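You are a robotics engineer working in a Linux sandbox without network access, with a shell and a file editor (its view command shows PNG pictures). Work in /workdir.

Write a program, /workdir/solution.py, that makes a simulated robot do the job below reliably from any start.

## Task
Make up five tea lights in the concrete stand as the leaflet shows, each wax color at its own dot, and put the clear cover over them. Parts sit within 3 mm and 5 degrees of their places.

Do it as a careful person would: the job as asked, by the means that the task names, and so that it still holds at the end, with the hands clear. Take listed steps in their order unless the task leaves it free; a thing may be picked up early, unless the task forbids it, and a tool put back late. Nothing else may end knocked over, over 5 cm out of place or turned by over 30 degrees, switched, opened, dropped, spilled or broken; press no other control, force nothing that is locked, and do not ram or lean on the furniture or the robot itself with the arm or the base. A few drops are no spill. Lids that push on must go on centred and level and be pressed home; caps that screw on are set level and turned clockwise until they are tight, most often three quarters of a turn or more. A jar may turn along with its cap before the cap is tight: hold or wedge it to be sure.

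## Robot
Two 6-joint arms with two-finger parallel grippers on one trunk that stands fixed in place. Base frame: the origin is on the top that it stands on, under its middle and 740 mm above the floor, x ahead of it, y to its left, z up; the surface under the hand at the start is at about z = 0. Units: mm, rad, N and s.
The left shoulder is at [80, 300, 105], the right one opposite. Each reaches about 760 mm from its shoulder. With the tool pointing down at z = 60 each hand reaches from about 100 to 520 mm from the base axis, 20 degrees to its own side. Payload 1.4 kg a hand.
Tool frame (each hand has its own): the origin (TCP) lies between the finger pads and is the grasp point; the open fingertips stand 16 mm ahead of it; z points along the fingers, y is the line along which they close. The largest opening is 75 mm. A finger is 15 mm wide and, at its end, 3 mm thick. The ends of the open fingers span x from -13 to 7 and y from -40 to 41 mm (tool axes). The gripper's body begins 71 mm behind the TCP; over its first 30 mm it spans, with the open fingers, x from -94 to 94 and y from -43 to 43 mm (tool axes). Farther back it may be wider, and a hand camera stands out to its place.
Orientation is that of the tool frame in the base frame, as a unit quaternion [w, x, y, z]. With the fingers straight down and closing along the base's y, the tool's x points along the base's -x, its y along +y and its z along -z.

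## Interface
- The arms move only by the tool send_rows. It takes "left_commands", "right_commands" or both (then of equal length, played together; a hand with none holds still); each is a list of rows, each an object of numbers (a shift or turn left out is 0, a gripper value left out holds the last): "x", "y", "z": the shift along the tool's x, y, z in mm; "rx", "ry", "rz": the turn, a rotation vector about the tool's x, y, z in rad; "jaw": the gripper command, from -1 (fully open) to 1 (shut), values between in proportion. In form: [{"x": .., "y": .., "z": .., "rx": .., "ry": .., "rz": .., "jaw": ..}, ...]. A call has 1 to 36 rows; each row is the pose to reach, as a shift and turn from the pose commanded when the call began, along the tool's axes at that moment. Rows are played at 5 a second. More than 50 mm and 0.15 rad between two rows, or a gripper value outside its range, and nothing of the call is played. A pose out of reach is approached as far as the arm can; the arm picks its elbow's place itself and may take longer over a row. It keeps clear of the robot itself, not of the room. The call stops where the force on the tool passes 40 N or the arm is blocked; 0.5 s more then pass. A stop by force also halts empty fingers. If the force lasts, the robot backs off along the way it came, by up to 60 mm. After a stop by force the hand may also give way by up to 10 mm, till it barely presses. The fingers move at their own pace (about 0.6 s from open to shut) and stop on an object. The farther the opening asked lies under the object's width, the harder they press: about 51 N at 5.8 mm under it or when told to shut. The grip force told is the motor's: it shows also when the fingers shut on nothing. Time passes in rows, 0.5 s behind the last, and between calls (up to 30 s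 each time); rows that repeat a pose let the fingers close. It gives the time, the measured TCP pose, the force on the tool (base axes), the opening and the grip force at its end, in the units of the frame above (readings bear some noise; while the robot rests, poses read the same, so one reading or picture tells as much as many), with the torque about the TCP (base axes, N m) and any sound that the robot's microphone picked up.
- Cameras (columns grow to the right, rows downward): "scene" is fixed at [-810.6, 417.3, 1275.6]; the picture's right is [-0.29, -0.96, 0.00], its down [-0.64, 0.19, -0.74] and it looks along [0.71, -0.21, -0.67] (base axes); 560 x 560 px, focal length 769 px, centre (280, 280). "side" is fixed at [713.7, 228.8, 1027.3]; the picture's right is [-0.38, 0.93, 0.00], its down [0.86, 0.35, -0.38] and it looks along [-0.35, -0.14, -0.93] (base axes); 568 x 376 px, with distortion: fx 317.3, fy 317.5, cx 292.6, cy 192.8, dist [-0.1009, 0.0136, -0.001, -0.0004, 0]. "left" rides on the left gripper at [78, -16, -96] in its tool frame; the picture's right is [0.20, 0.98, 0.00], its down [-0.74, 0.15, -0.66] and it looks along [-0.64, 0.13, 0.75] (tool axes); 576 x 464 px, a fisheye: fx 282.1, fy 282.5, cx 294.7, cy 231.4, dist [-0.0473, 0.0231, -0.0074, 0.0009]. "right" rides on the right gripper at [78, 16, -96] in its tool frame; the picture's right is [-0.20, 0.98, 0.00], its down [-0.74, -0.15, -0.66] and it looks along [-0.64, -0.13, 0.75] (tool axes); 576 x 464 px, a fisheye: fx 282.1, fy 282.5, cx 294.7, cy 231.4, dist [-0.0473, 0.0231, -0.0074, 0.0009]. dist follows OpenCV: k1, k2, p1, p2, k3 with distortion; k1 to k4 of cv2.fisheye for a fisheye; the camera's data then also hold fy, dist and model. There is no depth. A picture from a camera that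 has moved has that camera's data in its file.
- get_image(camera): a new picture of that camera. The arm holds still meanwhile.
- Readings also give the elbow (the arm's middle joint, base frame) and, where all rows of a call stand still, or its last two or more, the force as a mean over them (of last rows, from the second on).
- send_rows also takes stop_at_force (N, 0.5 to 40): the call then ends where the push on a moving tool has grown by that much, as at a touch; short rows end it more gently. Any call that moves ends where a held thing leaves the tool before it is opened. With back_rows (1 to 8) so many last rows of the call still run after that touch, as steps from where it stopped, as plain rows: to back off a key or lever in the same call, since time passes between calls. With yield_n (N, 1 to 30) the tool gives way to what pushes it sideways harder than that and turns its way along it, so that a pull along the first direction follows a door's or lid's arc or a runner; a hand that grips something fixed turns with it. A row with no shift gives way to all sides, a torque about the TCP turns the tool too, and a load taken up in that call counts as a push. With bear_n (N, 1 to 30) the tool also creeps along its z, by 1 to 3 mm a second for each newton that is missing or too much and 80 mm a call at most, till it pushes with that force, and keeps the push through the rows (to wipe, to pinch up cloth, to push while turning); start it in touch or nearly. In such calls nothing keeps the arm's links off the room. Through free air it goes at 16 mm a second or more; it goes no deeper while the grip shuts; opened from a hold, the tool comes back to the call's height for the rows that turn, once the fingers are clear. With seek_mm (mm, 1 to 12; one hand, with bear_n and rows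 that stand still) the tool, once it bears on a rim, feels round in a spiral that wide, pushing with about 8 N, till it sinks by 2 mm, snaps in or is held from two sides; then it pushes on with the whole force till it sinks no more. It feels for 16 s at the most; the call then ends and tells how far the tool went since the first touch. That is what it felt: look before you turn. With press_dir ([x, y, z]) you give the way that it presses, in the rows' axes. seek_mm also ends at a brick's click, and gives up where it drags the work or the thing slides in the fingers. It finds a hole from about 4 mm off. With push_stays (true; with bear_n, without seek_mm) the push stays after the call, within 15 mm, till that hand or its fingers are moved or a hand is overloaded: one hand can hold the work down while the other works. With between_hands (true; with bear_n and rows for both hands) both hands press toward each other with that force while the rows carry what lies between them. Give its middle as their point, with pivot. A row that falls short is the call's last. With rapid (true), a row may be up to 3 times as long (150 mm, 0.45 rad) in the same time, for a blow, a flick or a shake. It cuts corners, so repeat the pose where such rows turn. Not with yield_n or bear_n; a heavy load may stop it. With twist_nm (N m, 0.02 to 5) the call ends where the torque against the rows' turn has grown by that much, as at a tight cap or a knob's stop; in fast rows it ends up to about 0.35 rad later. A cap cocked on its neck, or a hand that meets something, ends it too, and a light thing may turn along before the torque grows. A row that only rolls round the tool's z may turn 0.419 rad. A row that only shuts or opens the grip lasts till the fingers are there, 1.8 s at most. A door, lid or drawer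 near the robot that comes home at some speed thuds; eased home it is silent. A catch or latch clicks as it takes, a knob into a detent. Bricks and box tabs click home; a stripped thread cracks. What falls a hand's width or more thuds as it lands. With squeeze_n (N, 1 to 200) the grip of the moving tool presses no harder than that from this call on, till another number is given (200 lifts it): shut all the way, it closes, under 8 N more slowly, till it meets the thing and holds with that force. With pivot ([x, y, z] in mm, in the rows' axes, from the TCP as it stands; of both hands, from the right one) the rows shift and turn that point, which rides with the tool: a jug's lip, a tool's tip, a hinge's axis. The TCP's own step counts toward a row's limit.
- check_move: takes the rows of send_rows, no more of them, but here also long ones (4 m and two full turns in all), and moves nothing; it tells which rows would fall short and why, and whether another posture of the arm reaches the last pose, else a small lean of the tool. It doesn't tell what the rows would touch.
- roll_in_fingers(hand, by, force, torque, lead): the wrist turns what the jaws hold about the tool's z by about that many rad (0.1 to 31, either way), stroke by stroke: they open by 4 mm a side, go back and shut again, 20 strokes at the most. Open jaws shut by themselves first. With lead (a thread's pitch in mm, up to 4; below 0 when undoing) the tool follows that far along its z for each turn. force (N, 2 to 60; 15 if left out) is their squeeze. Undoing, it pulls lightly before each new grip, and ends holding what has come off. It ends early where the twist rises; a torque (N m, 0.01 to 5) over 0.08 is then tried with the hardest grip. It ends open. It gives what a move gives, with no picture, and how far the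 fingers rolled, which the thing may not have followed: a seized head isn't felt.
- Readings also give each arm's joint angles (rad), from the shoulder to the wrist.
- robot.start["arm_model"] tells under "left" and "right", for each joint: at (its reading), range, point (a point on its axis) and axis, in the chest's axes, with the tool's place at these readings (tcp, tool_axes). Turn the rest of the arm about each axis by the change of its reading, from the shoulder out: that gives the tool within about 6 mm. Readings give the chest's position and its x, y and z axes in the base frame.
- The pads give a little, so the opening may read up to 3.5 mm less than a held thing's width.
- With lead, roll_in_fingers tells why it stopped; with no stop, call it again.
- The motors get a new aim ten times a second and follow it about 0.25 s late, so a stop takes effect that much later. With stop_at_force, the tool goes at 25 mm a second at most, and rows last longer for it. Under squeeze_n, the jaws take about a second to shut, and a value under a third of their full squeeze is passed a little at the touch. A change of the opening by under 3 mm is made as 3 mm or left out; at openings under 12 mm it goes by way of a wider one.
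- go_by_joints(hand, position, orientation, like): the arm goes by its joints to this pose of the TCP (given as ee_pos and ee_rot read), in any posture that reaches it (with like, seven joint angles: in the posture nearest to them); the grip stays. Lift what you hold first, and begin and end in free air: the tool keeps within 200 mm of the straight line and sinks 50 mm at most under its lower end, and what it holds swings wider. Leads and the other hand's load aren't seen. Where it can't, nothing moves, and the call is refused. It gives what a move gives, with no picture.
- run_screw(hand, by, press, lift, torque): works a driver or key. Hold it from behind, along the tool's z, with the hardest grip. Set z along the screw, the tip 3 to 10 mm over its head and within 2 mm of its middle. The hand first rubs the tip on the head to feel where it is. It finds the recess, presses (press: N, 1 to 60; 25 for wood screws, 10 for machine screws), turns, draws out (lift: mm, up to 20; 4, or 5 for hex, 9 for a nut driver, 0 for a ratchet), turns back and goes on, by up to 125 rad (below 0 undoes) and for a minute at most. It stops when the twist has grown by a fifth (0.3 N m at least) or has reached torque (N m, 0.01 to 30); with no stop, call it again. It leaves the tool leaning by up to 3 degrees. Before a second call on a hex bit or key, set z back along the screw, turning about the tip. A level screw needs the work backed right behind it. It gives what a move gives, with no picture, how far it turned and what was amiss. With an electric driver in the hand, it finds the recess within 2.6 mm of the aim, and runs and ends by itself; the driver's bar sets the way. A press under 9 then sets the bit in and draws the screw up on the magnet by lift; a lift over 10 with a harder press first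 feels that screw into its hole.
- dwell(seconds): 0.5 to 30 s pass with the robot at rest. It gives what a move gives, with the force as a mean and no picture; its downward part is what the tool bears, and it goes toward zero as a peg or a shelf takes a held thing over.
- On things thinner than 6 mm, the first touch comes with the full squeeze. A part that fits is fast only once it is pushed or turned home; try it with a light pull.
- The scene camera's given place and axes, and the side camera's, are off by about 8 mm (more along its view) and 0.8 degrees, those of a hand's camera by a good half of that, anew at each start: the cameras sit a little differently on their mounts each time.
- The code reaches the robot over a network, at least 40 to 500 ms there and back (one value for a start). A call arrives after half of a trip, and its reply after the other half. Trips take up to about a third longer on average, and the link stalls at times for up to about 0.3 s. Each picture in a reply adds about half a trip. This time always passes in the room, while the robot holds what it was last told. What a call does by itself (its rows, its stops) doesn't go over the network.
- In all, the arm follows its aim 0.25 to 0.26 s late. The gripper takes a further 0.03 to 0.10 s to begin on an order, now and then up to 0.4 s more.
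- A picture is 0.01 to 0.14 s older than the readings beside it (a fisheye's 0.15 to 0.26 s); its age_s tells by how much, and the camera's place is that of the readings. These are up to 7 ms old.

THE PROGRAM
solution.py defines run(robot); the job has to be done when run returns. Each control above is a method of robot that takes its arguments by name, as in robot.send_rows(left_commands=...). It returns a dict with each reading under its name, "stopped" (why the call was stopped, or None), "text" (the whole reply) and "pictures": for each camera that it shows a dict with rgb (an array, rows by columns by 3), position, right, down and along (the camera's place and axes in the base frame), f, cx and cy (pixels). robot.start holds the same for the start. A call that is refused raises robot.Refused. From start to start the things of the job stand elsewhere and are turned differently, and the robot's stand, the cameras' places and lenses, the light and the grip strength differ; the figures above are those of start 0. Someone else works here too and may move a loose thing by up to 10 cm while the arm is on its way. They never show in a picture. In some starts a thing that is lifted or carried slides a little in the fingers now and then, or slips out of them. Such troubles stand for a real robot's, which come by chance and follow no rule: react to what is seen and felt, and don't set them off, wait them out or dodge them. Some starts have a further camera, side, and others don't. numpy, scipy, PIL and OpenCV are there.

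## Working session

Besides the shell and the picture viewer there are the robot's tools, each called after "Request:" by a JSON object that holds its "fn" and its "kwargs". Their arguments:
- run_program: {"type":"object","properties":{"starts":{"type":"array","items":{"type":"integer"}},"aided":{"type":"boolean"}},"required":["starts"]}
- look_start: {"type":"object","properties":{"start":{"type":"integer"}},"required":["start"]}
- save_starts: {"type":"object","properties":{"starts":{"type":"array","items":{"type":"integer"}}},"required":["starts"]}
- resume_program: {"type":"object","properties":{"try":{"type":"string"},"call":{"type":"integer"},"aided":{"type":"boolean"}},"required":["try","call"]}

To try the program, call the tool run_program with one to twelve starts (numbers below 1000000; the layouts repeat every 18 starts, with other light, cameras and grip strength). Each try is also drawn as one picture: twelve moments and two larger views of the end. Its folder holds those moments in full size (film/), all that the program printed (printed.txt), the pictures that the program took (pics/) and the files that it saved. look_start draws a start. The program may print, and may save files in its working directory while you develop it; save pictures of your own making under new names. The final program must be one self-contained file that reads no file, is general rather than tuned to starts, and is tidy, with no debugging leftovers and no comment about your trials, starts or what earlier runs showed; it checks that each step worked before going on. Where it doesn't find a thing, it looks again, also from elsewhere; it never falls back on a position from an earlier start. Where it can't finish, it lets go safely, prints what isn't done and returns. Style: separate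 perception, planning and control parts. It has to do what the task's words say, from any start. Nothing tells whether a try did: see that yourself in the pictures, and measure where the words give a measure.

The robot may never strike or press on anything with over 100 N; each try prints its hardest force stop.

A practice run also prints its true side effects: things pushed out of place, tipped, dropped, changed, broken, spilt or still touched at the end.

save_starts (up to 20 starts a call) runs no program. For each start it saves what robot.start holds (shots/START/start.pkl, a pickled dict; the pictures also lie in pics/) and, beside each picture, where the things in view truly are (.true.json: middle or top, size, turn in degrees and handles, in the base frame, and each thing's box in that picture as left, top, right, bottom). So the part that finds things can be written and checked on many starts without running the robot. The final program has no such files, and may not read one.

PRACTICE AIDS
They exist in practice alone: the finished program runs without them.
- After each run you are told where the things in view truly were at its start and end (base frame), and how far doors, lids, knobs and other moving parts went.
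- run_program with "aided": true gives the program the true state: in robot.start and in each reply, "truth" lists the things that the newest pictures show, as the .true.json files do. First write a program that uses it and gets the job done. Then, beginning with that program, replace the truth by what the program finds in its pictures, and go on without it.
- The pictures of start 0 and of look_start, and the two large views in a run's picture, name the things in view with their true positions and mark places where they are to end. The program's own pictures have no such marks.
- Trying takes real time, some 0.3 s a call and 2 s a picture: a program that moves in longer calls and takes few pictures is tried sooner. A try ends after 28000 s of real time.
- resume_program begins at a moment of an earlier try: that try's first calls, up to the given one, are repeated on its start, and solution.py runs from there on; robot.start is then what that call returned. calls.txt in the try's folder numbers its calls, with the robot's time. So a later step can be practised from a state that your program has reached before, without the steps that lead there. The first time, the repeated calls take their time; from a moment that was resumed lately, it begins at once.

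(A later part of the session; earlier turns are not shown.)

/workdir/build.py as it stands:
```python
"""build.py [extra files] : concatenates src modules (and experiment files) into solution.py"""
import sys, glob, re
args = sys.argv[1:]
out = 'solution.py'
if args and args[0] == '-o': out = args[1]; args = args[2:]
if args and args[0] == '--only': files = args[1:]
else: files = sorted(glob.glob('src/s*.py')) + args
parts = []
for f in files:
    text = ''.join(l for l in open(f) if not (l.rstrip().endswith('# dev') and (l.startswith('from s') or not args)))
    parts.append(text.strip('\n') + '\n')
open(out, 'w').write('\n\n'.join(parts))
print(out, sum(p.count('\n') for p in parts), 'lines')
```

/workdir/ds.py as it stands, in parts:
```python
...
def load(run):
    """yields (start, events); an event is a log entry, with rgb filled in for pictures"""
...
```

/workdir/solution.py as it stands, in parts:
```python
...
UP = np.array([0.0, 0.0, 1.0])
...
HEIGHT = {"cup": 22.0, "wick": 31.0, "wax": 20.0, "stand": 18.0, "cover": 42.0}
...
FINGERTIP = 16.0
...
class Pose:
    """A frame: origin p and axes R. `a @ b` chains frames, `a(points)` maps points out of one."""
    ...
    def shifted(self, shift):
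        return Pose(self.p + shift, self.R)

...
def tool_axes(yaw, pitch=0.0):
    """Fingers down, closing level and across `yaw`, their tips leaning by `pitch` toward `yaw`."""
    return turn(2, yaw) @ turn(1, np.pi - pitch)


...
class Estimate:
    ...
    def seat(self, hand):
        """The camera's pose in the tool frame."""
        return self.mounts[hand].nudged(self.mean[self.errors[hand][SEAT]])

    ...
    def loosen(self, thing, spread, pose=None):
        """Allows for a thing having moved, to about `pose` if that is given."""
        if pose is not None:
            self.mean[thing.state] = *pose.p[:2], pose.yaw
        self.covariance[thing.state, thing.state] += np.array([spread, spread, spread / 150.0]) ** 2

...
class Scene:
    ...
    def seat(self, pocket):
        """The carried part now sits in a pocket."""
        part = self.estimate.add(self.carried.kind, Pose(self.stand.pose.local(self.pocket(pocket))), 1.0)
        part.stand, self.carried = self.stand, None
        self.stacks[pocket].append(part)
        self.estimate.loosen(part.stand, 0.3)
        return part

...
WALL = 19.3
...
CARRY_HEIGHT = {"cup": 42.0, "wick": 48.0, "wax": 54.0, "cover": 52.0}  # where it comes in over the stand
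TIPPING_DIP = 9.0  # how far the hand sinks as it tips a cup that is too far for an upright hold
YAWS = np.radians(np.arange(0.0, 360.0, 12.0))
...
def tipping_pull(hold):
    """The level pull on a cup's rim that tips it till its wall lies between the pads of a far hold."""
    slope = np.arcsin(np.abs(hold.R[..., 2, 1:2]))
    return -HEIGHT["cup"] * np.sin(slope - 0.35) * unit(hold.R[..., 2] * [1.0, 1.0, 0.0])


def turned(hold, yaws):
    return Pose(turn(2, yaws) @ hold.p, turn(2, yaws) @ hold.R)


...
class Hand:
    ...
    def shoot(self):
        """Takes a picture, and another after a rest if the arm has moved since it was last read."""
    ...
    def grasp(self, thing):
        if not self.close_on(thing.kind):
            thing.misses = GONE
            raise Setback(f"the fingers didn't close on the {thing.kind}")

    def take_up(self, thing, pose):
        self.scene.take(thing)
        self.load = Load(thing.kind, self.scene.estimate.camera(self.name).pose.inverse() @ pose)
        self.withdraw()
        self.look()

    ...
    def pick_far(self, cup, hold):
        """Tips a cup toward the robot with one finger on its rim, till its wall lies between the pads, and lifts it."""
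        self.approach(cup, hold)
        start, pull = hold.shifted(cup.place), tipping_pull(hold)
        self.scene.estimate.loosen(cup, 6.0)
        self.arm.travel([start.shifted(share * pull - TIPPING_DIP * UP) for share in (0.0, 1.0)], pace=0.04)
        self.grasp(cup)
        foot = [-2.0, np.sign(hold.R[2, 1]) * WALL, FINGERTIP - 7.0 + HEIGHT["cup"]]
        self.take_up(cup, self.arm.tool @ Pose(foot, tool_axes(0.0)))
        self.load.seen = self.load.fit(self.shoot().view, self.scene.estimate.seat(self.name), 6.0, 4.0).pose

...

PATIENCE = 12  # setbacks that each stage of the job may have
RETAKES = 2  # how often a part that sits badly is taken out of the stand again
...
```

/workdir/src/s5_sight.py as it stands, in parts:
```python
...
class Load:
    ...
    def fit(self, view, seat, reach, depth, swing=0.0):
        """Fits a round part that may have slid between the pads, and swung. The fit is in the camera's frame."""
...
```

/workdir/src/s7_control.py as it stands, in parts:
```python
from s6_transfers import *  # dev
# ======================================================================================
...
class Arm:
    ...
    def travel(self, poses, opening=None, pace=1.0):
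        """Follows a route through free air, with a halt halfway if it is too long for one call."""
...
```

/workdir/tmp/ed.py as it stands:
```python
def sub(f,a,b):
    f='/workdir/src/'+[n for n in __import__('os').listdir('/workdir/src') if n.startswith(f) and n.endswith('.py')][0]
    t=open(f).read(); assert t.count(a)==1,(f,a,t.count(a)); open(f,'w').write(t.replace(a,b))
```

```bash
cd /workdir/tmp && python3 - <<'E'
from ed import sub
sub('s6_transfers','''TIPPING_DIP = 9.0  # how far the hand sinks as it tips a cup that is too far for an upright hold''','''TIPPING_DIP = 9.0  # the most that the hand sinks as it tips a cup that is too far for an upright hold''')
sub('s6_transfers','''def turned(hold, yaws):''','''def tipping_dip(hold):
    """How far the hand sinks for that; the more the fingers slope, the farther."""
    return min(22.0 * (1.0 + hold.R[2, 2]), TIPPING_DIP) * UP


def turned(hold, yaws):''')
sub('s8_hand','''        start, pull = hold.shifted(cup.place), tipping_pull(hold)
        self.scene.estimate.loosen(cup, 6.0)
        self.arm.travel([start.shifted(share * pull - TIPPING_DIP * UP) for share in (0.0, 1.0)], pace=0.04)
        self.grasp(cup)
        foot = [-2.0, np.sign(hold.R[2, 1]) * WALL, FINGERTIP - 7.0 + HEIGHT["cup"]]
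        self.take_up(cup, self.arm.tool @ Pose(foot, tool_axes(0.0)))
        self.load.seen = self.load.fit(self.shoot().view, self.scene.estimate.seat(self.name), 6.0, 4.0).pose''','''        start = hold.shifted(cup.place - tipping_dip(hold))
        self.scene.estimate.loosen(cup, 6.0)
        self.arm.travel([start, start.shifted(tipping_pull(hold))], pace=0.04)
        self.grasp(cup)
        foot = [-4.0, np.sign(hold.R[2, 1]) * WALL, FINGERTIP - 10.5 + HEIGHT["cup"]]
        self.take_up(cup, self.arm.tool @ Pose(foot, tool_axes(0.0)))
        self.load.seen = self.load.fit(self.shoot().view, self.scene.estimate.seat(self.name), 6.0, 2.0).pose''')
sub('s9_job','PATIENCE = 12','PATIENCE = 15')
E
cd /workdir && cat src/s5_sight.py && cat src/s7_control.py && mkdir -p bak/c19 && cp src/*.py bak/c19/ && python3 build.py exp/dev.py && wc -l solution.py
```

```text
from s5_scene import *  # dev
# ======================================================================================
# Perception, part 6: parts in the fingers
# ======================================================================================

PINCH = np.array([0.0, 0.0, 9.0])  # the point of the tool that a part turns about when it slides
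WIDE_SWINGS = (0.0, -0.3, 0.3, -0.5, 0.5, -0.7, 0.7, -0.9, 0.9)
SWINGS = {"cup": (0.0,), "wick": WIDE_SWINGS, "wax": WIDE_SWINGS, "cover": ()}  # the turns about it that can be told
# Takes the tool frame to one in which the pads lie level and x runs along the camera's line of sight.
PADS = Pose(R=turn(2, -0.93) @ turn(0, np.pi / 2))


@dataclass(eq=False)
class Load:
    """A part in the fingers. Its foot's pose is kept in the frame of the hand's camera."""
    kind: str
    seen: Pose
    attempts: int = 0  # how often it was brought to the stand

    def fit(self, view, seat, reach, depth, swing=0.0):
        """Fits a round part that may have slid between the pads, and swung. The fit is in the camera's frame."""
        view = view.through(PADS @ seat)
        foot = PADS @ Pose(PINCH, turn(1, swing)) @ Pose(-PINCH) @ seat @ self.seen
        pivot = Pose(foot.local(PADS(PINCH)))
        outline = part_outline(self.kind, foot.local(view.camera.pose.p))
        outline.points = outline.points - pivot.p
        near = search(view, outline, foot @ pivot, reach, 0.2)
        found = fit(view, outline, near, [depth, reach, 0.4, 0.01, 0.01, 0.15])
        found.pose = view.camera.pose.inverse() @ found.pose @ pivot.inverse()
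        return found

    def follow(self, view, seat):
        """Takes it in if a view plainly shows a round part to have slid, or to have swung aside."""
        for swing in SWINGS[self.kind]:
            found = self.fit(view, seat, 2.0, 0.15, swing)
            if (found.support > 0.9 and found.seen > 0.5) if swing else found.support > 0.82:
                if norm(found.pose.p - self.seen.p) > 1.7:
                    self.seen = found.pose
                return

    def hide(self, view):
        """Masks the part in a view of its hand's camera."""
        if self.kind in RADIUS:
            foot = circle(0.0 * UP, RADIUS[self.kind] + 1.0, BRIGHT, 24).points
            top = foot * (0.2 if self.kind == "wick" else 1.0) + HEIGHT[self.kind] * UP
            view.hide_hull((view.camera.pose @ self.seen)(np.vstack([foot, top])), 3)
from s6_transfers import *  # dev
# ======================================================================================
# Control, part 1: one arm's moves and grip
# ======================================================================================

# Friction leaves each joint up to 0.01 rad off its aim. A small shake that dies away lets it slip home.
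SHAKE = np.array([0.008, 0.014, 0.0, 0.0, 0.012, 0.01])
FADE = np.r_[np.arange(1.3, 0.15, -0.1) * np.tile([1.0, -1.0], 6), 0.0]
SETTLING = np.array([0.5, 0.5, 0.5, 0.003, 0.003, 0.003])  # how near its aim the TCP then comes to rest
SAGGING = np.array([0.3, 0.3, 1.2, 0.002, 0.002, 0.002])  # by how much that rest may differ in another posture
PACE = np.array([45.0, 45.0, 45.0, 0.14, 0.14, 0.14, 0.15, 0.2])  # the most in a row: TCP, shoulder, elbow
EASING = 0.16  # the share of that pace which is gained or lost in a row
MOST_ROWS = 36


class Setback(Exception):
    """A step didn't work."""


def read_pose(reply, hand):
    w, x, y, z = reply[hand + "_ee_rot"]
    return Pose(reply[hand + "_ee_pos"], Rotation.from_quat([x, y, z, w]).as_matrix())


def shake_at(hand, q, sideways):
    """Amplitudes of the shake; those of shoulder, elbow and wrist pitch leave the TCP in its place."""
    origins, _ = link_frames(hand, q)
    levers = (origins[-1] - np.array(origins[:3])) @ turn(2, q[0])
    still = np.cross(levers[:, 0], levers[:, 2])
    amplitudes = SHAKE * sideways
    amplitudes[1:4] = np.clip(SHAKE[1] * still / still[0], -0.035, 0.035)
    return amplitudes


def paced(hand, way, top):
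    """Rows along a way that ease off at its ends and corners, so that the soft joints don't swing."""
    between = [pose.nudged(k / 8 * pose.step_to(then)) for pose, then in itertools.pairwise(way) for k in range(8)]
    way = between + way[-1:]
    steps = np.array([pose.step_to(then) for pose, then in itertools.pairwise(way)])
    efforts = np.c_[steps, np.diff(inverse(hand, batch(way))[:, 1:3], axis=0)] / PACE
    marks = np.r_[0.0, np.cumsum(norm(efforts) + 1e-6)]
    limits = np.r_[0.0, EASING / (norm(np.diff(unit(efforts), axis=0)) + 1e-6), 0.0]
    fine = np.linspace(0.0, marks[-1], 2001)
    speeds = np.minimum(np.sqrt(limits**2 + 2 * EASING * np.abs(fine[1::2, None] - marks)).min(1), top)
    times = np.r_[0.0, np.cumsum(fine[2] / speeds)]
    reached = np.interp(np.linspace(0.0, times[-1], int(times[-1]) + 2)[1:-1], times, fine[::2])
    places = np.interp(reached, marks, np.arange(len(way)))
    return [way[int(place)].nudged(place % 1.0 * steps[int(place)]) for place in places] + [way[-1]] * 2


class Arm:
    """Moves one hand to true poses, through the estimate of its errors."""

    def __init__(self, robot, hand, estimate):
        self.robot, self.hand, self.estimate = robot, hand, estimate
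        self.reply = robot.start
        self.aim, self.doubt = self.reading, (8.0 * SETTLING) ** 2  # the pose last commanded, and its variances

    @property
    def reading(self):
        return read_pose(self.reply, self.hand)

    @property
    def tool(self):
        return self.estimate.tool(self.hand)

    @property
    def opening(self):
        return max(self.reply[self.hand + "_opening"], 0.0)

    @property
    def gripping(self):
        return self.reply[self.hand + "_gripper_force"] > 1.5

    @property
    def looseness(self):
        """How many times less exactly the arm keeps its height at its present reach than near its base."""
        return 1.0 + max(bearing(self.hand, self.reading.p)[1] - 330.0, 0.0) / 80.0

    def play(self, aims, opening=None, **options):
        """Sends poses, in the readings' terms, as rows. Returns why the call was stopped, if it was."""
        for first in range(0, len(aims), MOST_ROWS):
            rows = []
            for aim in aims[first:first + MOST_ROWS]:
                step = self.aim.inverse() @ aim
                rows.append(dict(zip(("x", "y", "z", "rx", "ry", "rz"), np.r_[step.p, to_rotvec(step.R)].tolist())))
                if opening is not None:
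                    rows[-1]["jaw"] = float(1.0 - 2.0 * opening / FULL_OPENING)
            try:
                self.reply = self.robot.send_rows(**{self.hand + "_commands": rows}, **options)
            except self.robot.Refused as refusal:
                return f"refused: {refusal}"
            self.estimate.follow(self.hand, self.reading)
            self.aim = aim
            if self.reply["stopped"] or any("out of reach" in key for key in self.reply):
                self.aim, self.doubt = self.reading, (8.0 * SETTLING) ** 2
            if self.reply["stopped"]:
                return self.reply["stopped"]
        return None

    def short_of(self, aim):
        lag = self.reading.step_to(aim)
        return norm(lag[:3] / [1.0, 1.0, np.sqrt(self.looseness)]) > 14.0 or norm(lag[3:]) > 0.12

    def move(self, aims, opening=None):
        """Plays rows. If the arm falls short of the last one, its aim is taken back so that it doesn't press."""
        stopped = self.play(aims, opening) or (self.short_of(aims[-1]) and "it fell short")
        if self.short_of(self.aim):
            self.play(paced(self.hand, [self.aim, self.reading], 1.0))
        if stopped:
            raise Setback(f"the {self.hand} arm was stopped on its way ({stopped})")

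    def travel(self, poses, opening=None, pace=1.0):
        """Follows a route through free air, with a halt halfway if it is too long for one call."""
        aims = paced(self.hand, [self.aim] + [self.estimate.reading_for(self.hand, pose) for pose in poses], pace)
        if len(aims) > MOST_ROWS and len(poses) > 1:
            self.travel(poses[:len(poses) // 2], opening, pace)
            self.travel(poses[len(poses) // 2:], opening, pace)
        else:
            self.move(aims, opening)
            self.doubt = np.minimum(self.doubt + SAGGING**2, np.maximum(self.doubt, (2.0 * SAGGING) ** 2))

    def push(self, pose, sideways=True):
        """Aims straight at a pose near by, shaking the joints free of their friction. Returns the step asked for."""
        goal = self.estimate.reading_for(self.hand, pose)
        change = self.aim.step_to(goal)
        count = int(max(norm(change[:3]) / 10.0, norm(change[3:]) / 0.05)) + 1
        way = [self.aim.nudged(change * (k + 1) / count) for k in range(count)]
        lead, way = way[:-3], way[-3:] + [goal] * len(FADE)
        amplitudes = shake_at(self.hand, inverse(self.hand, goal), sideways)
        shaken = [forward(self.hand, inverse(self.hand, aim) + share * amplitudes) for aim, share in zip(way, FADE)]
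        self.move(lead + shaken)
        self.estimate.shake(self.hand, sideways)
        return change

    def glide(self, pose, sideways=True):
        """Moves exactly to a pose near by. Returns whether it got there, rather than being held up from below."""
        change = self.push(pose, sideways)
        miss = self.aim.step_to(self.reading)
        scatter = SETTLING * [1.0, 1.0, self.looseness, 1.0, 1.0, 1.0]
        if change[2] < -3.0 and miss[2] > 1.5 + 3.0 * np.sqrt(self.doubt[2] + scatter[2] ** 2):
            return False
        gain = self.doubt / (self.doubt + (scatter * (1.0 if sideways else 2.0)) ** 2)
        self.aim, self.doubt = self.aim.nudged(gain * miss), (1.0 - gain) * self.doubt + (0.25 * SETTLING) ** 2
        return True

    def grip(self, opening, squeeze=200.0, rows=2):
        """Sets the opening, or with None only reads it."""
        self.play([self.aim] * rows, opening, **({} if opening is None else {"squeeze_n": squeeze}))
solution.py 2608 lines
2632 solution.py
```

Request:
{"fn": "run_program", "kwargs": {"starts": [195,198,197,191,186,199], "aided": true}}

```text
start 195: the program ran to its end; ended at 1053 s after 451 calls; force stops 0; side effects: none; picture: runs/037_start195/film.png
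truly, at the start (base frame, mm): concrete tea light stand middle [388.0, 209.0, 9.0], turned -137.0 degrees; tea light cup middle [658.0, 351.0, 11.0], turned -97.0 degrees; tea light cup middle [333.0, 389.0, 11.0], turned -151.0 degrees; tea light cup middle [421.0, 363.0, 11.0], turned -97.0 degrees; tea light cup middle [664.0, 530.0, 11.0], turned 65.0 degrees; tea light cup middle [567.0, 324.0, 11.0], turned -7.0 degrees; tea light wick middle [316.0, 500.0, 16.0], turned 80.0 degrees; tea light wick middle [220.0, 136.0, 16.0], turned 160.0 degrees; tea light wick middle [503.0, 338.0, 16.0], turned -52.0 degrees; tea light wick middle [176.0, -56.0, 16.0], turned -42.0 degrees; tea light wick middle [336.0, -12.0, 16.0], turned 56.0 degrees; pink wax blank middle [240.0, -26.0, 10.0], turned 9.0 degrees; yellow wax blank middle [241.0, 239.0, 10.0], turned 114.0 degrees; green wax blank middle [290.0, 53.0, 10.0], turned -110.0 degrees; blue wax blank middle [294.0, 324.0, 10.0], turned -96.0 degrees; purple wax blank middle [136.0, 156.0, 10.0], turned -10.0 degrees
truly, at the end (base frame, mm): concrete tea light stand middle [388.0, 209.0, 9.0], turned -137.0 degrees; tea light cup middle [423.0, 242.0, 21.0], turned -113.0 degrees; tea light cup middle [352.0, 176.0, 21.0], turned 155.0 degrees; tea light cup middle [317.0, 144.0, 21.0], turned -162.0 degrees; tea light cup middle [458.0, 274.0, 21.0], turned 96.0 degrees; tea light cup middle [388.0, 209.0, 21.0], turned -131.0 degrees; tea light wick middle [352.0, 176.0, 28.0], turned 171.0 degrees; tea light wick middle [316.0, 144.0, 28.0], turned 175.0 degrees; pink wax blank middle [458.0, 274.0, 23.0], turned 69.0 degrees; yellow wax blank middle [423.0, 241.0, 23.0], turned -138.0 degrees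; green wax blank middle [388.0, 209.0, 23.0], turned -146.0 degrees; blue wax blank middle [352.0, 177.0, 23.0], turned 168.0 degrees; purple wax blank middle [317.0, 143.0, 23.0], turned -46.0 degrees; clear dust cover middle [388.0, 210.0, 29.0], turned 43.0 degrees; leaflet middle [505.0, -107.0, 133.0], turned -139.0 degrees
#424 top 3.7 3.0
#426 top 3.4 1.0
#450 felt 50.2
#451 [451 calls 1120s cpu 73s 601MB vm]

start 198: the program ran to its end; ended at 1236 s after 557 calls; force stops 0; side effects: none; picture: runs/037_start198/film.png
truly, at the start (base frame, mm): concrete tea light stand middle [416.0, -29.0, 9.0], turned -176.0 degrees; tea light cup middle [484.0, 194.0, 11.0], turned 19.0 degrees; tea light cup middle [533.0, 105.0, 11.0], turned 51.0 degrees; tea light cup middle [781.0, -65.0, 11.0], turned 97.0 degrees; tea light cup middle [633.0, 84.0, 11.0], turned 179.0 degrees; tea light cup middle [679.0, -112.0, 11.0], turned 9.0 degrees; tea light wick middle [657.0, -168.0, 16.0], turned 82.0 degrees; tea light wick middle [561.0, 50.0, 16.0], turned -109.0 degrees; tea light wick middle [446.0, -216.0, 16.0], turned 177.0 degrees; tea light wick middle [297.0, 192.0, 16.0], turned -134.0 degrees; tea light wick middle [252.0, 81.0, 16.0], turned 179.0 degrees; pink wax blank middle [393.0, 169.0, 10.0], turned 161.0 degrees; yellow wax blank middle [18.0, -115.0, 10.0], turned -44.0 degrees; green wax blank middle [349.0, 57.0, 10.0], turned -177.0 degrees; blue wax blank middle [437.0, 92.0, 10.0], turned 167.0 degrees; purple wax blank middle [183.0, 36.0, 10.0], turned 155.0 degrees
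truly, at the end (base frame, mm): concrete tea light stand middle [416.0, -30.0, 9.0], turned -176.0 degrees; tea light cup middle [320.0, -37.0, 21.0], turned -178.0 degrees; tea light cup middle [416.0, -30.0, 21.0], turned -2.0 degrees; tea light cup middle [511.0, -23.0, 21.0], turned -84.0 degrees; tea light cup middle [368.0, -33.0, 21.0], turned 43.0 degrees; tea light cup middle [464.0, -26.0, 21.0], turned -128.0 degrees; tea light wick middle [512.0, -23.0, 28.0], turned 132.0 degrees; tea light wick middle [320.0, -36.0, 28.0], turned -169.0 degrees; tea light wick middle [367.0, -33.0, 28.0], turned -136.0 degrees; tea light wick middle [464.0, -26.0, 28.0], turned -36.0 degrees; tea light wick middle [416.0, -30.0, 28.0], turned -60.0 degrees; pink wax blank middle [510.0, -23.0, 23.0], turned 148.0 degrees; yellow wax blank middle [464.0, -25.0, 23.0], turned -163.0 degrees; green wax blank middle [415.0, -30.0, 23.0], turned 14.0 degrees; blue wax blank middle [367.0, -33.0, 23.0], turned -2.0 degrees; purple wax blank middle [319.0, -36.0, 23.0], turned 83.0 degrees
#51 Setback: the cup isn't seen where it was.
#205 Setback: the cup isn't seen where it was.
#527 top 3.2 0.5
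#556 felt 51.0
#557 [557 calls 1272s cpu 98s 556MB vm]

start 197: the program ran to its end; ended at 1216 s after 548 calls; force stops 0; side effects: none; picture: runs/037_start197/film.png
truly, at the start (base frame, mm): concrete tea light stand middle [367.0, 229.0, 9.0], turned -143.0 degrees; tea light cup middle [351.0, 375.0, 11.0], turned -55.0 degrees; tea light cup middle [507.0, 495.0, 11.0], turned -55.0 degrees; tea light cup middle [678.0, 225.0, 11.0], turned 153.0 degrees; tea light cup middle [665.0, 517.0, 11.0], turned -26.0 degrees; tea light cup middle [652.0, 422.0, 11.0], turned 5.0 degrees; tea light wick middle [545.0, 358.0, 16.0], turned -28.0 degrees; tea light wick middle [215.0, 220.0, 16.0], turned 167.0 degrees; tea light wick middle [13.0, 153.0, 16.0], turned -139.0 degrees; tea light wick middle [44.0, -62.0, 16.0], turned 168.0 degrees; pink wax blank middle [159.0, 14.0, 10.0], turned 87.0 degrees; yellow wax blank middle [336.0, 58.0, 10.0], turned 120.0 degrees; green wax blank middle [174.0, 149.0, 10.0], turned -177.0 degrees; blue wax blank middle [204.0, 286.0, 10.0], turned -31.0 degrees; purple wax blank middle [220.0, -41.0, 10.0], turned 26.0 degrees; clear dust cover middle [484.0, 179.0, 21.0], turned -135.0 degrees
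truly, at the end (base frame, mm): concrete tea light stand middle [367.0, 229.0, 9.0], turned -143.0 degrees; tea light cup middle [290.0, 172.0, 21.0], turned -131.0 degrees; tea light cup middle [328.0, 201.0, 21.0], turned 152.0 degrees; tea light cup middle [444.0, 287.0, 21.0], turned -126.0 degrees; tea light cup middle [405.0, 258.0, 21.0], turned -75.0 degrees; tea light cup middle [367.0, 229.0, 21.0], turned -32.0 degrees; tea light wick middle [290.0, 172.0, 28.0], turned 119.0 degrees; pink wax blank middle [444.0, 288.0, 23.0], turned -58.0 degrees; yellow wax blank middle [405.0, 258.0, 23.0], turned -120.0 degrees; green wax blank middle [367.0, 229.0, 23.0], turned 151.0 degrees; blue wax blank middle [328.0, 201.0, 23.0], turned -151.0 degrees; purple wax blank middle [289.0, 173.0, 23.0], turned -82.0 degrees; clear dust cover middle [367.0, 228.0, 29.0], turned -143.0 degrees; leaflet middle [470.0, -82.0, 133.0], turned -142.0 degrees
#60 Setback: the cup has slid in the fingers.
#120 Setback: the cup isn't seen where it was.
#183 Setback: the cup has slid in the fingers.
#254 Setback: the cup has slid in the fingers.
#522 top 3.9 2.0
#547 felt 50.4
#548 [548 calls 1251s cpu 84s 294MB vm]

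start 191: the program ran to its end; ended at 1343 s after 509 calls; force stops 0; side effects: none; picture: runs/037_start191/film.png
truly, at the start (base frame, mm): concrete tea light stand middle [397.0, -58.0, 9.0], turned -179.0 degrees; tea light cup middle [338.0, 21.0, 11.0], turned 87.0 degrees; tea light cup middle [447.0, 76.0, 11.0], turned -70.0 degrees; tea light cup middle [759.0, 96.0, 11.0], turned -120.0 degrees; tea light cup middle [766.0, -20.0, 11.0], turned -137.0 degrees; tea light cup middle [613.0, -63.0, 11.0], turned 24.0 degrees; tea light wick middle [693.0, -103.0, 16.0], turned 142.0 degrees; tea light wick middle [271.0, 57.0, 16.0], turned -169.0 degrees; tea light wick middle [675.0, 51.0, 16.0], turned 22.0 degrees; pink wax blank middle [182.0, -7.0, 10.0], turned 27.0 degrees; yellow wax blank middle [265.0, 188.0, 10.0], turned -31.0 degrees; green wax blank middle [158.0, -72.0, 10.0], turned -18.0 degrees; blue wax blank middle [594.0, 56.0, 10.0], turned 98.0 degrees; purple wax blank middle [76.0, -70.0, 10.0], turned 62.0 degrees; clear dust cover middle [400.0, -145.0, 21.0], turned 178.0 degrees; leaflet middle [427.0, -352.0, 133.0], turned 178.0 degrees
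truly, at the end (base frame, mm): 
#194 Setback: the fingers didn't close on the cup.
#224 Setback: the fingers didn't close on the cup.
#250 Setback: the fingers didn't close on the cup.
#276 swinging
#282 Setback: the fingers didn't close on the cup.
#308 Setback: the fingers didn't close on the cup.
#338 Setback: the fingers didn't close on the cup.
#372 Setback: the fingers didn't close on the cup.
#402 Setback: the fingers didn't close on the cup.
#427 Setback: the fingers didn't close on the cup.
#460 Setback: the fingers didn't close on the cup.
#476 Setback: a cup is out of reach.
#482 Setback: a cup is out of reach.
#488 Setback: a cup is out of reach.
#494 Setback: a cup is out of reach.
#500 Setback: a cup is out of reach.
#506 Setback: a cup is out of reach.
#509 Not done: 1 x cup isn't in place.
#509 Not done: 5 x wick isn't in place.
#509 Not done: 5 x wax isn't in place.
#509 Not done: 1 x cover isn't in place.
#509 [509 calls 1164s cpu 93s 316MB vm]

start 186: the program ran to its end; ended at 1110 s after 527 calls; force stops 0; side effects: none; picture: runs/037_start186/film.png
truly, at the start (base frame, mm): concrete tea light stand middle [410.0, -30.0, 9.0], turned 173.0 degrees; tea light cup middle [741.0, -58.0, 11.0], turned -179.0 degrees; tea light cup middle [633.0, 130.0, 11.0], turned 65.0 degrees; tea light cup middle [690.0, -187.0, 11.0], turned -142.0 degrees; tea light cup middle [476.0, 129.0, 11.0], turned -100.0 degrees; tea light cup middle [554.0, 120.0, 11.0], turned 160.0 degrees; tea light wick middle [380.0, 154.0, 16.0], turned -35.0 degrees; tea light wick middle [524.0, -113.0, 16.0], turned -154.0 degrees; tea light wick middle [261.0, -177.0, 16.0], turned -126.0 degrees; tea light wick middle [167.0, -46.0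, 16.0], turned 47.0 degrees; tea light wick middle [271.0, -132.0, 16.0], turned 95.0 degrees; pink wax blank middle [239.0, -7.0, 10.0], turned -64.0 degrees; yellow wax blank middle [200.0, -147.0, 10.0], turned 173.0 degrees; green wax blank middle [112.0, -68.0, 10.0], turned -132.0 degrees; blue wax blank middle [299.0, 111.0, 10.0], turned -158.0 degrees; purple wax blank middle [372.0, 75.0, 10.0], turned -33.0 degrees
truly, at the end (base frame, mm): concrete tea light stand middle [409.0, -30.0, 9.0], turned 173.0 degrees; tea light cup middle [314.0, -19.0, 21.0], turned -141.0 degrees; tea light cup middle [457.0, -36.0, 21.0], turned -100.0 degrees; tea light cup middle [362.0, -24.0, 21.0], turned 75.0 degrees; tea light cup middle [505.0, -42.0, 21.0], turned -124.0 degrees; tea light cup middle [409.0, -30.0, 21.0], turned 103.0 degrees; tea light wick middle [409.0, -30.0, 28.0], turned 61.0 degrees; tea light wick middle [505.0, -41.0, 28.0], turned -141.0 degrees; tea light wick middle [362.0, -23.0, 28.0], turned -43.0 degrees; tea light wick middle [313.0, -19.0, 28.0], turned 82.0 degrees; tea light wick middle [457.0, -35.0, 28.0], turned -25.0 degrees; pink wax blank middle [505.0, -42.0, 23.0], turned -76.0 degrees; yellow wax blank middle [457.0, -36.0, 23.0], turned 43.0 degrees; green wax blank middle [409.0, -31.0, 23.0], turned -59.0 degrees; blue wax blank middle [362.0, -24.0, 23.0], turned 94.0 degrees; purple wax blank middle [314.0, -19.0, 23.0], turned -141.0 degrees
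#93 Setback: the cup has slid in the fingers.
#387 swinging
#501 top 4.3 1.0
#526 felt 51.1
#527 [527 calls 1177s cpu 85s 704MB vm]

start 199: the program ran to its end; ended at 1174 s after 518 calls; force stops 0; side effects: none; picture: runs/037_start199/film.png
truly, at the start (base frame, mm): concrete tea light stand middle [311.0, -53.0, 9.0], turned 180.0 degrees; tea light cup middle [647.0, -128.0, 11.0], turned 113.0 degrees; tea light cup middle [639.0, 158.0, 11.0], turned 10.0 degrees; tea light cup middle [752.0, -117.0, 11.0], turned 171.0 degrees; tea light cup middle [513.0, -6.0, 11.0], turned 101.0 degrees; tea light cup middle [417.0, 51.0, 11.0], turned -103.0 degrees; tea light wick middle [565.0, 48.0, 16.0], turned 77.0 degrees; tea light wick middle [325.0, 225.0, 16.0], turned 53.0 degrees; tea light wick middle [616.0, 34.0, 16.0], turned -117.0 degrees; tea light wick middle [222.0, 107.0, 16.0], turned -125.0 degrees; tea light wick middle [268.0, -216.0, 16.0], turned 169.0 degrees; pink wax blank middle [232.0, 194.0, 10.0], turned -55.0 degrees; yellow wax blank middle [230.0, 55.0, 10.0], turned -147.0 degrees; green wax blank middle [135.0, -105.0, 10.0], turned -70.0 degrees; blue wax blank middle [329.0, 127.0, 10.0], turned 133.0 degrees; purple wax blank middle [105.0, 61.0, 10.0], turned -63.0 degrees
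truly, at the end (base frame, mm): concrete tea light stand middle [311.0, -53.0, 9.0], turned 180.0 degrees; tea light cup middle [311.0, -53.0, 21.0], turned 161.0 degrees; tea light cup middle [407.0, -53.0, 21.0], turned -139.0 degrees; tea light cup middle [359.0, -54.0, 21.0], turned -26.0 degrees; tea light cup middle [263.0, -52.0, 21.0], turned -71.0 degrees; tea light cup middle [215.0, -52.0, 21.0], turned 73.0 degrees; tea light wick middle [310.0, -52.0, 28.0], turned 54.0 degrees; tea light wick middle [358.0, -54.0, 28.0], turned 125.0 degrees; tea light wick middle [407.0, -54.0, 28.0], turned 76.0 degrees; tea light wick middle [264.0, -53.0, 28.0], turned 151.0 degrees; tea light wick middle [215.0, -52.0, 28.0], turned -95.0 degrees; pink wax blank middle [406.0, -53.0, 23.0], turned -55.0 degrees; yellow wax blank middle [359.0, -54.0, 23.0], turned 118.0 degrees; green wax blank middle [311.0, -53.0, 23.0], turned -9.0 degrees; blue wax blank middle [264.0, -53.0, 23.0], turned 25.0 degrees; purple wax blank middle [214.0, -52.0, 23.0], turned -123.0 degrees
#29 swinging
#150 Setback: the cup isn't seen where it was.
#492 top 3.9 1.5
#517 felt 49.6
#518 [518 calls 1210s cpu 89s 382MB vm]
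```

```bash
cd /workdir && cat lg.py && python3 lg.py 37_191 150 260
```

```text
"""lg.py run [first last] : prints the log of a dev run ; lg.py run -p no... : pictures with beliefs"""
from ds import *
from s9_job import *
def P(t): return Pose(*t)
def short(tag): return '/'.join(t for t in tag.split('/') if t not in ('play','shoot','<lambda>','fill','bring','find_all','stage','advance','fetch','deliver','move','travel','look','push','persist','line_up'))
def near(T,kind,p,col=None):
    c=[t for t in T if kind_of(t['name'])==kind]
    return min(c,key=lambda t:norm(np.array(t['centre'][:2])-p[:2])) if c else None
def show(run,a=0,b=10**9,only=None):
    s,log=load(run)
    for e in log[max(a-1,0):b]:
        r=e['reply']; B=e.get('after')
        if only and only not in e['tag']: continue
        if e['name']=='send_rows':
            h='left' if 'left_commands' in e['args'] else 'right'; rows=e['args'][h+'_commands']; T=P(B['tool'][h])
            print(e['no'],h[0],short(e['tag']),len(rows),np.array([rows[-1][k] for k in 'xyz']).round(1),'tcp',T.p.round(1),f"p{np.degrees(np.arccos(-T.R[2,2])):.0f} op {r[h+'_opening']} g {r[h+'_gripper_force']}",'F',r[h+'_wrist_force'],r['stopped'] or '')
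        else: print(e['no'],'   PIC' if e['name']=='get_image' else e['name'],short(e['tag']))
def prior(log,no):
    return next(e['after'] for e in log[no-2::-1] if 'after' in e)
def view_of(log,no,after=True):
    e=log[no-1]; (h,p),=e['reply']['pictures'].items(); B=e['after'] if after else prior(log,no)
    v=View(rgb(p),Camera(p).at(P(B['cam'][h]))); v.hide_gripper(P(B['tool'][h]),B['opening'][h]); return h,v,B
def pic(log,no,sc=1.,box=None,marks=True):
    h,v,B=view_of(log,no); im=cv2.resize(v.raw[...,::-1],None,fx=sc,fy=sc,interpolation=cv2.INTER_CUBIC); eye=v.camera.pose.p
    items=[(k,on_table(*x),(0,0,255) if m else (0,255,0)) for k,c,x,hi,m in B['things']]
    items+=[(k,P(T),(0,0,255) if m else (255,255,0)) for k,T,x,hi,m in B.get('seated',[]) if k!='wick']
    if B['load']: items.append((B['load'][0],v.camera.pose@P(B['load'][1]),(0,255,255)))
    for k,T,col in items if marks else []:
        o=stand_outline(T.local(eye),B['filled']) if k=='stand' else lines(np.roll(rectangle(OUTLINE,42),1,0),rectangle(OUTLINE,42),0,4.) if k=='cover' else part_outline(k,T.local(eye))
        pts=T(o.points); pts=pts[v.camera.pose.local(pts)[:,2]>0]
        for q in v.camera.project(pts): cv2.circle(im,tuple(np.round((q+.5)*sc-.5).astype(int)),0 if sc<2 else 1,col,-1)
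    if box: im=im[int(box[1]*sc):int(box[3]*sc),int(box[0]*sc):int(box[2]*sc)].copy()
    cv2.putText(im,f"{no} {short(log[no-1]['tag'])}",(3,14),0,.45,(0,255,255)); return im
def sheet(ims,cols,out='/workdir/tmp/m.png'):
    ims=list(ims)
    while len(ims)%cols: ims.append(ims[0]*0)
    cv2.imwrite(out,np.vstack([np.hstack(ims[i:i+cols]) for i in range(0,len(ims),cols)]))
def rundir(x): return x if '/' in x else f'/workdir/runs/{int(x.split("_")[0]):03d}_start{x.split("_")[1]}'
if __name__=='__main__':
    a=sys.argv[1:]; run=rundir(a[0])
    if len(a)>1 and a[1] in('-p','-z','-Z'):
        s,log=load(run); z=a[1]; nos=[int(n) for n in a[2:]]
        sheet([pic(log,n,*{'-p':(1.,None),'-z':(1.6,(120,70,480,330)),'-Z':(3.,(210,130,390,290))}[z]) for n in nos],min(3,len(nos)))
    elif len(a)>1 and not a[1].isdigit(): show(run,only=a[1])
    else: show(run,*map(int,a[1:]))
def moves(run):
    """true moves of things between the pictures that show them"""
    s,log=load(run); known=[]
    for no,r in [(0,s)]+[(e['no'],e['reply']) for e in log]:
        for t in r.get('truth',[]):
            k=kind_of(t['name']); c=np.array(t['centre'])
            if not k: continue
            if not any(n==t['name'] and norm(c-p)<2.5 for n,p in known):
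                known.append((t['name'],c))
                if c[2]<HEIGHT[k]/2+1.5 and no: yield no,t
150    PIC set_down/put_down
151 r set_down/put_down/glide 15 [ 3.3 -1.9 41.9] tcp [106.6  72.4  32.8] p7 op 3.3 g 10.0 F [0.4, 0.1, -0.2] 
152 r set_down/put_down/glide 13 [0.8 0.3 6.7] tcp [106.3  72.4  26.7] p7 op 3.3 g 8.8 F [-0.1, -2.0, -0.4] 
153 r set_down/put_down/release/grip 2 [0. 0. 0.] tcp [105.9  72.5  26.8] p7 op 17.4 g 0.1 F [0.8, -1.3, 0.2] 
154 r set_down/put_down/withdraw 7 [ -1.2   1.6 -42.6] tcp [105.   68.8  63.9] p7 op 17.4 g 0.2 F [0.3, -0.7, -1.4] 
155    PIC set_down/put_down
156 r pick/approach/go 14 [  1.1 -35.   -0.9] tcp [139.4  66.8  69.9] p2 op 17.4 g 0.0 F [-0.8, 0.4, 0.0] 
157    PIC pick/approach/sight
158 r pick/approach/glide 13 [-1.2 -0.8 23.2] tcp [140.7  65.2  43.8] p3 op 17.4 g 0.1 F [-0.3, -1.2, -1.0] 
159    PIC pick/approach/sight
160 r pick/approach/glide 13 [-0.8 -1.8 14.9] tcp [140.9  65.7  28.4] p3 op 17.4 g 0.0 F [0.7, 0.4, 0.3] 
161    PIC pick/approach/sight
162 r pick/approach/glide 13 [ 0.3 -0.4 -0.2] tcp [141.2  64.5  27.4] p3 op 17.4 g 0.0 F [-0.1, 0.2, -0.4] 
163    PIC pick/approach/sight
164 r pick/grasp/close_on/grip 6 [0. 0. 0.] tcp [141.5  64.4  28.5] p3 op 4.0 g 9.6 F [-0.5, -1.8, -0.4] 
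165    PIC pick/sight
166 r pick/take_up/withdraw 8 [  4.7   2.6 -52.9] tcp [140.8  65.1  77.8] p4 op 4.0 g 9.1 F [0.6, -0.4, -1.5] 
167    PIC pick/take_up
168 r put_in/go 20 [ -25.6 -147.1  -39.9] tcp [290.7  47.9 117.7] p5 op 4.0 g 9.5 F [-2.7, -2.6, -1.8] 
169 r put_in/go 24 [ 137.9 -121.2   47.9] tcp [454.5 -47.3  73.7] p3 op 4.0 g 9.5 F [-0.5, 1.3, -0.3] 
170    PIC put_in/sight
171 r put_in/glide 13 [-0.2 -0.7 18.8] tcp [453.5 -48.8  50. ] p3 op 4.0 g 9.3 F [-1.7, -1.0, 0.4] 
172    PIC put_in/sight
173 r put_in/glide 13 [ 0.4 -0.1 -1.5] tcp [454.  -48.5  52.3] p3 op 4.0 g 9.0 F [2.2, 1.2, 0.2] 
174    PIC put_in/sight
175 r put_in/glide 13 [0.6 0.3 0.5] tcp [454.6 -49.   52. ] p3 op 4.0 g 8.5 F [0.6, 0.4, 0.2] 
176    PIC put_in/sight
177 r put_in/glide 13 [-0.5 -0.1 10.7] tcp [454.3 -49.8  42.5] p3 op 4.0 g 8.8 F [0.9, 0.9, 0.2] 
178    PIC put_in/sight
179 r leave/release/grip 2 [0. 0. 0.] tcp [453.8 -48.6  42.1] p3 op 13.0 g 0.0 F [1.2, 1.1, 0.2] 
180 r leave/withdraw 6 [ -0.2   1.  -28. ] tcp [453.9 -48.5  68.7] p3 op 13.0 g 0.1 F [0.7, 0.4, 0.2] 
181    PIC leave/sees_seated
182 r hand/park/go 31 [-37.8 292.  -98.2] tcp [ 259.1 -269.8  171.7] p7 op 13.0 g 0.1 F [1.8, 0.6, 0.9] 
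183 l pick/pick_far/approach/go 21 [-164.4 -280.2   32.3] tcp [500.1 421.3 149.3] p30 op 17.6 g 0.0 F [-3.6, 0.0, -2.0] 
184 l pick/pick_far/approach/go 28 [-329.6 -193.6   80.4] tcp [715.7 110.   64.2] p46 op 17.6 g 0.0 F [-11.9, 3.8, -1.1] 
185    PIC pick/pick_far/approach/sight
186 l pick/pick_far/approach/glide 13 [  1.2 -12.9  21. ] tcp [723.1 103.3  41.2] p46 op 17.6 g 0.1 F [1.9, -0.9, 0.1] 
187    PIC pick/pick_far/approach/sight
188 l pick/pick_far/approach/glide 13 [ 0.1 -7.6 17.5] tcp [731.7 100.7  26.8] p46 op 17.6 g 0.2 F [-4.4, 1.7, 0.1] 
189    PIC pick/pick_far/approach/sight
190 l pick/pick_far/approach/glide 13 [-0.5 -1.1  0.6] tcp [730.9  99.3  24.7] p46 op 17.6 g 0.0 F [3.3, -1.3, -0.1] 
191    PIC pick/pick_far/approach/sight
192 l pick/pick_far 28 [ -1.4 -11.3  -3. ] tcp [725.1 103.1  18.8] p47 op 17.6 g 0.1 F [4.0, -1.6, -0.6] 
193 l pick/pick_far/grasp/close_on/grip 6 [0. 0. 0.] tcp [722.6 104.4  15.6] p46 op 0.0 g 0.1 F [2.3, -0.6, -0.2] 
194 l pick/pick_far/grasp/close_on/grip 2 [0. 0. 0.] tcp [725.1 103.2  19.4] p47 op 16.9 g 0.2 F [3.7, -0.9, 0.0] 
195 l recover/grip 2 [0. 0. 0.] tcp [725.1 103.2  19.3] p47 op 16.9 g 0.0 F [3.1, -0.5, -0.1] 
196 l recover/withdraw 8 [  2.   23.4 -39. ] tcp [709.2 108.2  56. ] p47 op 16.9 g 0.1 F [2.9, -1.4, 0.4] 
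197 r recover/grip 2 [0. 0. 0.] tcp [ 258.3 -270.   171.6] p7 op 13.0 g 0.1 F [0.8, 0.7, 0.2] 
198 l find/survey/go 26 [-37.7  49.1 -73.3] tcp [670.1  86.4 141.5] p50 op 75.0 g 0.1 F [-12.0, 5.2, -4.6] 
199 l find/survey/go 25 [ -2.1 -62.1 -25.6] tcp [606.6  54.2 126.9] p41 op 75.0 g 0.1 F [0.1, -0.8, -0.1] 
200    PIC find/survey
201 l find/survey/go 13 [ 0.5  0.6 -0.8] tcp [607.2  53.6 126.1] p41 op 75.0 g 0.1 F [3.8, -1.1, 1.7] 
202    PIC find/survey
203 l find/survey/go 14 [-115.1   56.4   -6.1] tcp [645.5 172.  132.7] p42 op 75.0 g 0.0 F [-0.7, 0.0, 0.1] 
204    PIC find/survey
205 l find/survey/go 20 [ 0.5 -1.6 -2.6] tcp [648.1 179.1 125.3] p41 op 75.0 g 0.0 F [4.2, -2.3, 1.6] 
206    PIC find/survey
207 l pick/pick_far/approach/go 24 [-39.9  24.9  34.7] tcp [690.7 133.6 131.9] p52 op 16.5 g 0.0 F [-5.0, 0.3, -2.3] 
208 l pick/pick_far/approach/go 27 [ 40.  -25.5  72.9] tcp [727.4  94.4  67.3] p50 op 16.5 g 0.0 F [-0.9, 0.6, 0.7] 
209    PIC pick/pick_far/approach/sight
210 l pick/pick_far/approach/glide 13 [-0.5 11.6 20.6] tcp [737.3  90.7  39.2] p50 op 16.5 g 0.1 F [4.9, -1.5, -1.0] 
211    PIC pick/pick_far/approach/sight
212 l pick/pick_far/approach/glide 13 [-0.9 -1.6 -0. ] tcp [736.2  91.3  40.4] p50 op 16.5 g 0.0 F [-2.7, 1.2, 0.9] 
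213    PIC pick/pick_far/approach/sight
214 l pick/pick_far/approach/glide 13 [ 0.9  9.1 18. ] tcp [747.9  89.1  26.7] p50 op 16.5 g 0.1 F [2.2, -0.6, 0.0] 
215    PIC pick/pick_far/approach/sight
216 l pick/pick_far/approach/glide 13 [ 0.3 -0.9  0.1] tcp [748.5  88.8  25.5] p51 op 16.5 g 0.3 F [5.3, -1.0, 1.0] 
217    PIC pick/pick_far/approach/sight
218 l pick/pick_far/approach/glide 13 [-1.1  0.   0.1] tcp [749.   89.8  25.7] p51 op 16.5 g 0.2 F [4.4, -0.3, 0.1] 
219    PIC pick/pick_far/approach/sight
220 l pick/pick_far/approach/glide 13 [ 0.6  0.2 -0.4] tcp [747.9  91.4  26.3] p50 op 16.5 g 0.1 F [14.7, -4.3, -2.0] 
221    PIC pick/pick_far/approach/sight
222 l pick/pick_far 32 [-1.8 12.6 -4. ] tcp [740.2  92.4  23.9] p51 op 16.5 g 0.1 F [4.0, -0.8, -0.7] 
223 l pick/pick_far/grasp/close_on/grip 6 [0. 0. 0.] tcp [737.   93.4  17.5] p50 op 0.0 g 18.6 F [3.0, -1.1, 0.2] 
224 l pick/pick_far/grasp/close_on/grip 2 [0. 0. 0.] tcp [738.3  93.2  19.3] p51 op 16.9 g 0.0 F [3.0, -1.2, -0.8] 
225 l recover/grip 2 [0. 0. 0.] tcp [738.3  93.2  19.3] p51 op 16.9 g 0.0 F [2.2, -1.2, 0.0] 
226 l recover/withdraw 8 [ -1.6 -22.9 -38.6] tcp [719.3  97.7  53.6] p50 op 16.9 g 0.0 F [2.8, -0.9, -1.1] 
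227 r recover/grip 2 [0. 0. 0.] tcp [ 257.8 -270.3  171.5] p7 op 13.0 g 0.0 F [0.6, -0.5, 1.4] 
228 l find/survey/go 28 [ 22.7 -48.3 -89.4] tcp [670.5  80.  153.4] p53 op 75.0 g 0.2 F [-10.5, 2.0, -4.1] 
229 l find/survey/go 35 [ 61.6 -18.9 -32.6] tcp [608.5  57.7 125.6] p40 op 75.0 g 0.0 F [3.4, -1.3, 1.1] 
230    PIC find/survey
231 l find/survey/go 23 [124.7  36.9  -5.4] tcp [646.8 172.6 126.3] p41 op 75.0 g 0.0 F [3.2, -0.4, 1.1] 
232    PIC find/survey
233 l find/survey/go 11 [-0.1 -0.6 -0.2] tcp [647.  177.  130.1] p41 op 75.0 g 0.1 F [-1.9, 1.2, -0.6] 
234    PIC find/survey
235 l find/survey/go 16 [ 0.1 -1.1 -2.3] tcp [646.4 178.1 125.9] p41 op 75.0 g 0.0 F [-0.6, 0.3, -0.8] 
236    PIC find/survey
237 l pick/pick_far/approach/go 25 [-29.3  27.1  37.4] tcp [692.7 144.7 128.1] p56 op 16.7 g 0.1 F [-2.7, -0.4, -1.5] 
238 l pick/pick_far/approach/go 25 [36.8  8.9 72.4] tcp [732.1 118.4  63.6] p64 op 16.7 g 0.1 F [0.1, 0.3, 0.4] 
239    PIC pick/pick_far/approach/sight
240 l pick/pick_far/approach/glide 13 [ 3.2 13.1 19.4] tcp [741.  114.   34.6] p64 op 16.7 g 0.1 F [-2.5, -0.3, 1.3] 
241    PIC pick/pick_far/approach/sight
242 l pick/pick_far/approach/glide 13 [-2.5 -1.2 -0.3] tcp [741.8 111.8  41.1] p64 op 16.7 g 0.0 F [3.2, 0.3, -0.3] 
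243    PIC pick/pick_far/approach/sight
244 l pick/pick_far/approach/glide 13 [ 2.8 11.3 17.4] tcp [751.8 107.8  26. ] p64 op 16.7 g 0.1 F [13.8, -1.9, -0.4] 
245    PIC pick/pick_far/approach/sight
246 l pick/pick_far/approach/glide 13 [-0.9 -0.9 -0.1] tcp [750.5 105.1  21.1] p64 op 16.7 g 0.1 F [-0.3, 0.0, 0.1] 
247    PIC pick/pick_far/approach/sight
248 l pick/pick_far 36 [ -0.1  15.  -10.4] tcp [740.9 109.2  17.2] p65 op 16.7 g 0.0 F [6.2, -0.9, -0.6] 
249 l pick/pick_far/grasp/close_on/grip 6 [0. 0. 0.] tcp [737.1 110.1  10.8] p64 op 0.0 g 19.4 F [-2.0, -0.3, -0.1] 
250 l pick/pick_far/grasp/close_on/grip 2 [0. 0. 0.] tcp [740.2 109.2  17.4] p65 op 16.9 g 0.1 F [4.6, -0.7, 0.2] 
251 l recover/grip 2 [0. 0. 0.] tcp [740.1 109.3  17.5] p65 op 16.9 g 0.1 F [3.5, -0.7, -1.1] 
252 l recover/withdraw 8 [  1.3 -29.7 -32.7] tcp [720.2 118.4  47. ] p64 op 16.9 g 0.0 F [3.5, -0.6, -1.5] 
253 r recover/grip 2 [0. 0. 0.] tcp [ 257.4 -270.4  171.8] p7 op 13.0 g 0.1 F [-0.6, -0.1, -0.2] 
254 l find/survey/go 28 [ 48.9 -87.  -55.1] tcp [673.2  89.4 154.4] p57 op 75.0 g 0.0 F [-12.1, 1.8, -2.8] 
255 l find/survey/go 30 [ 59.8 -47.8 -15.1] tcp [608.   56.6 126.5] p40 op 75.0 g 0.1 F [3.4, -1.6, 0.5] 
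256    PIC find/survey
257 l find/survey/go 23 [124.5  37.   -5.3] tcp [645.7 171.4 126.1] p41 op 75.0 g 0.1 F [3.3, -0.5, 1.7] 
258    PIC find/survey
259 l find/survey/go 11 [-0.1 -0.6 -0.2] tcp [647.3 175.6 129.3] p41 op 75.0 g 0.0 F [-1.2, 0.3, -0.7] 
260    PIC find/survey
```

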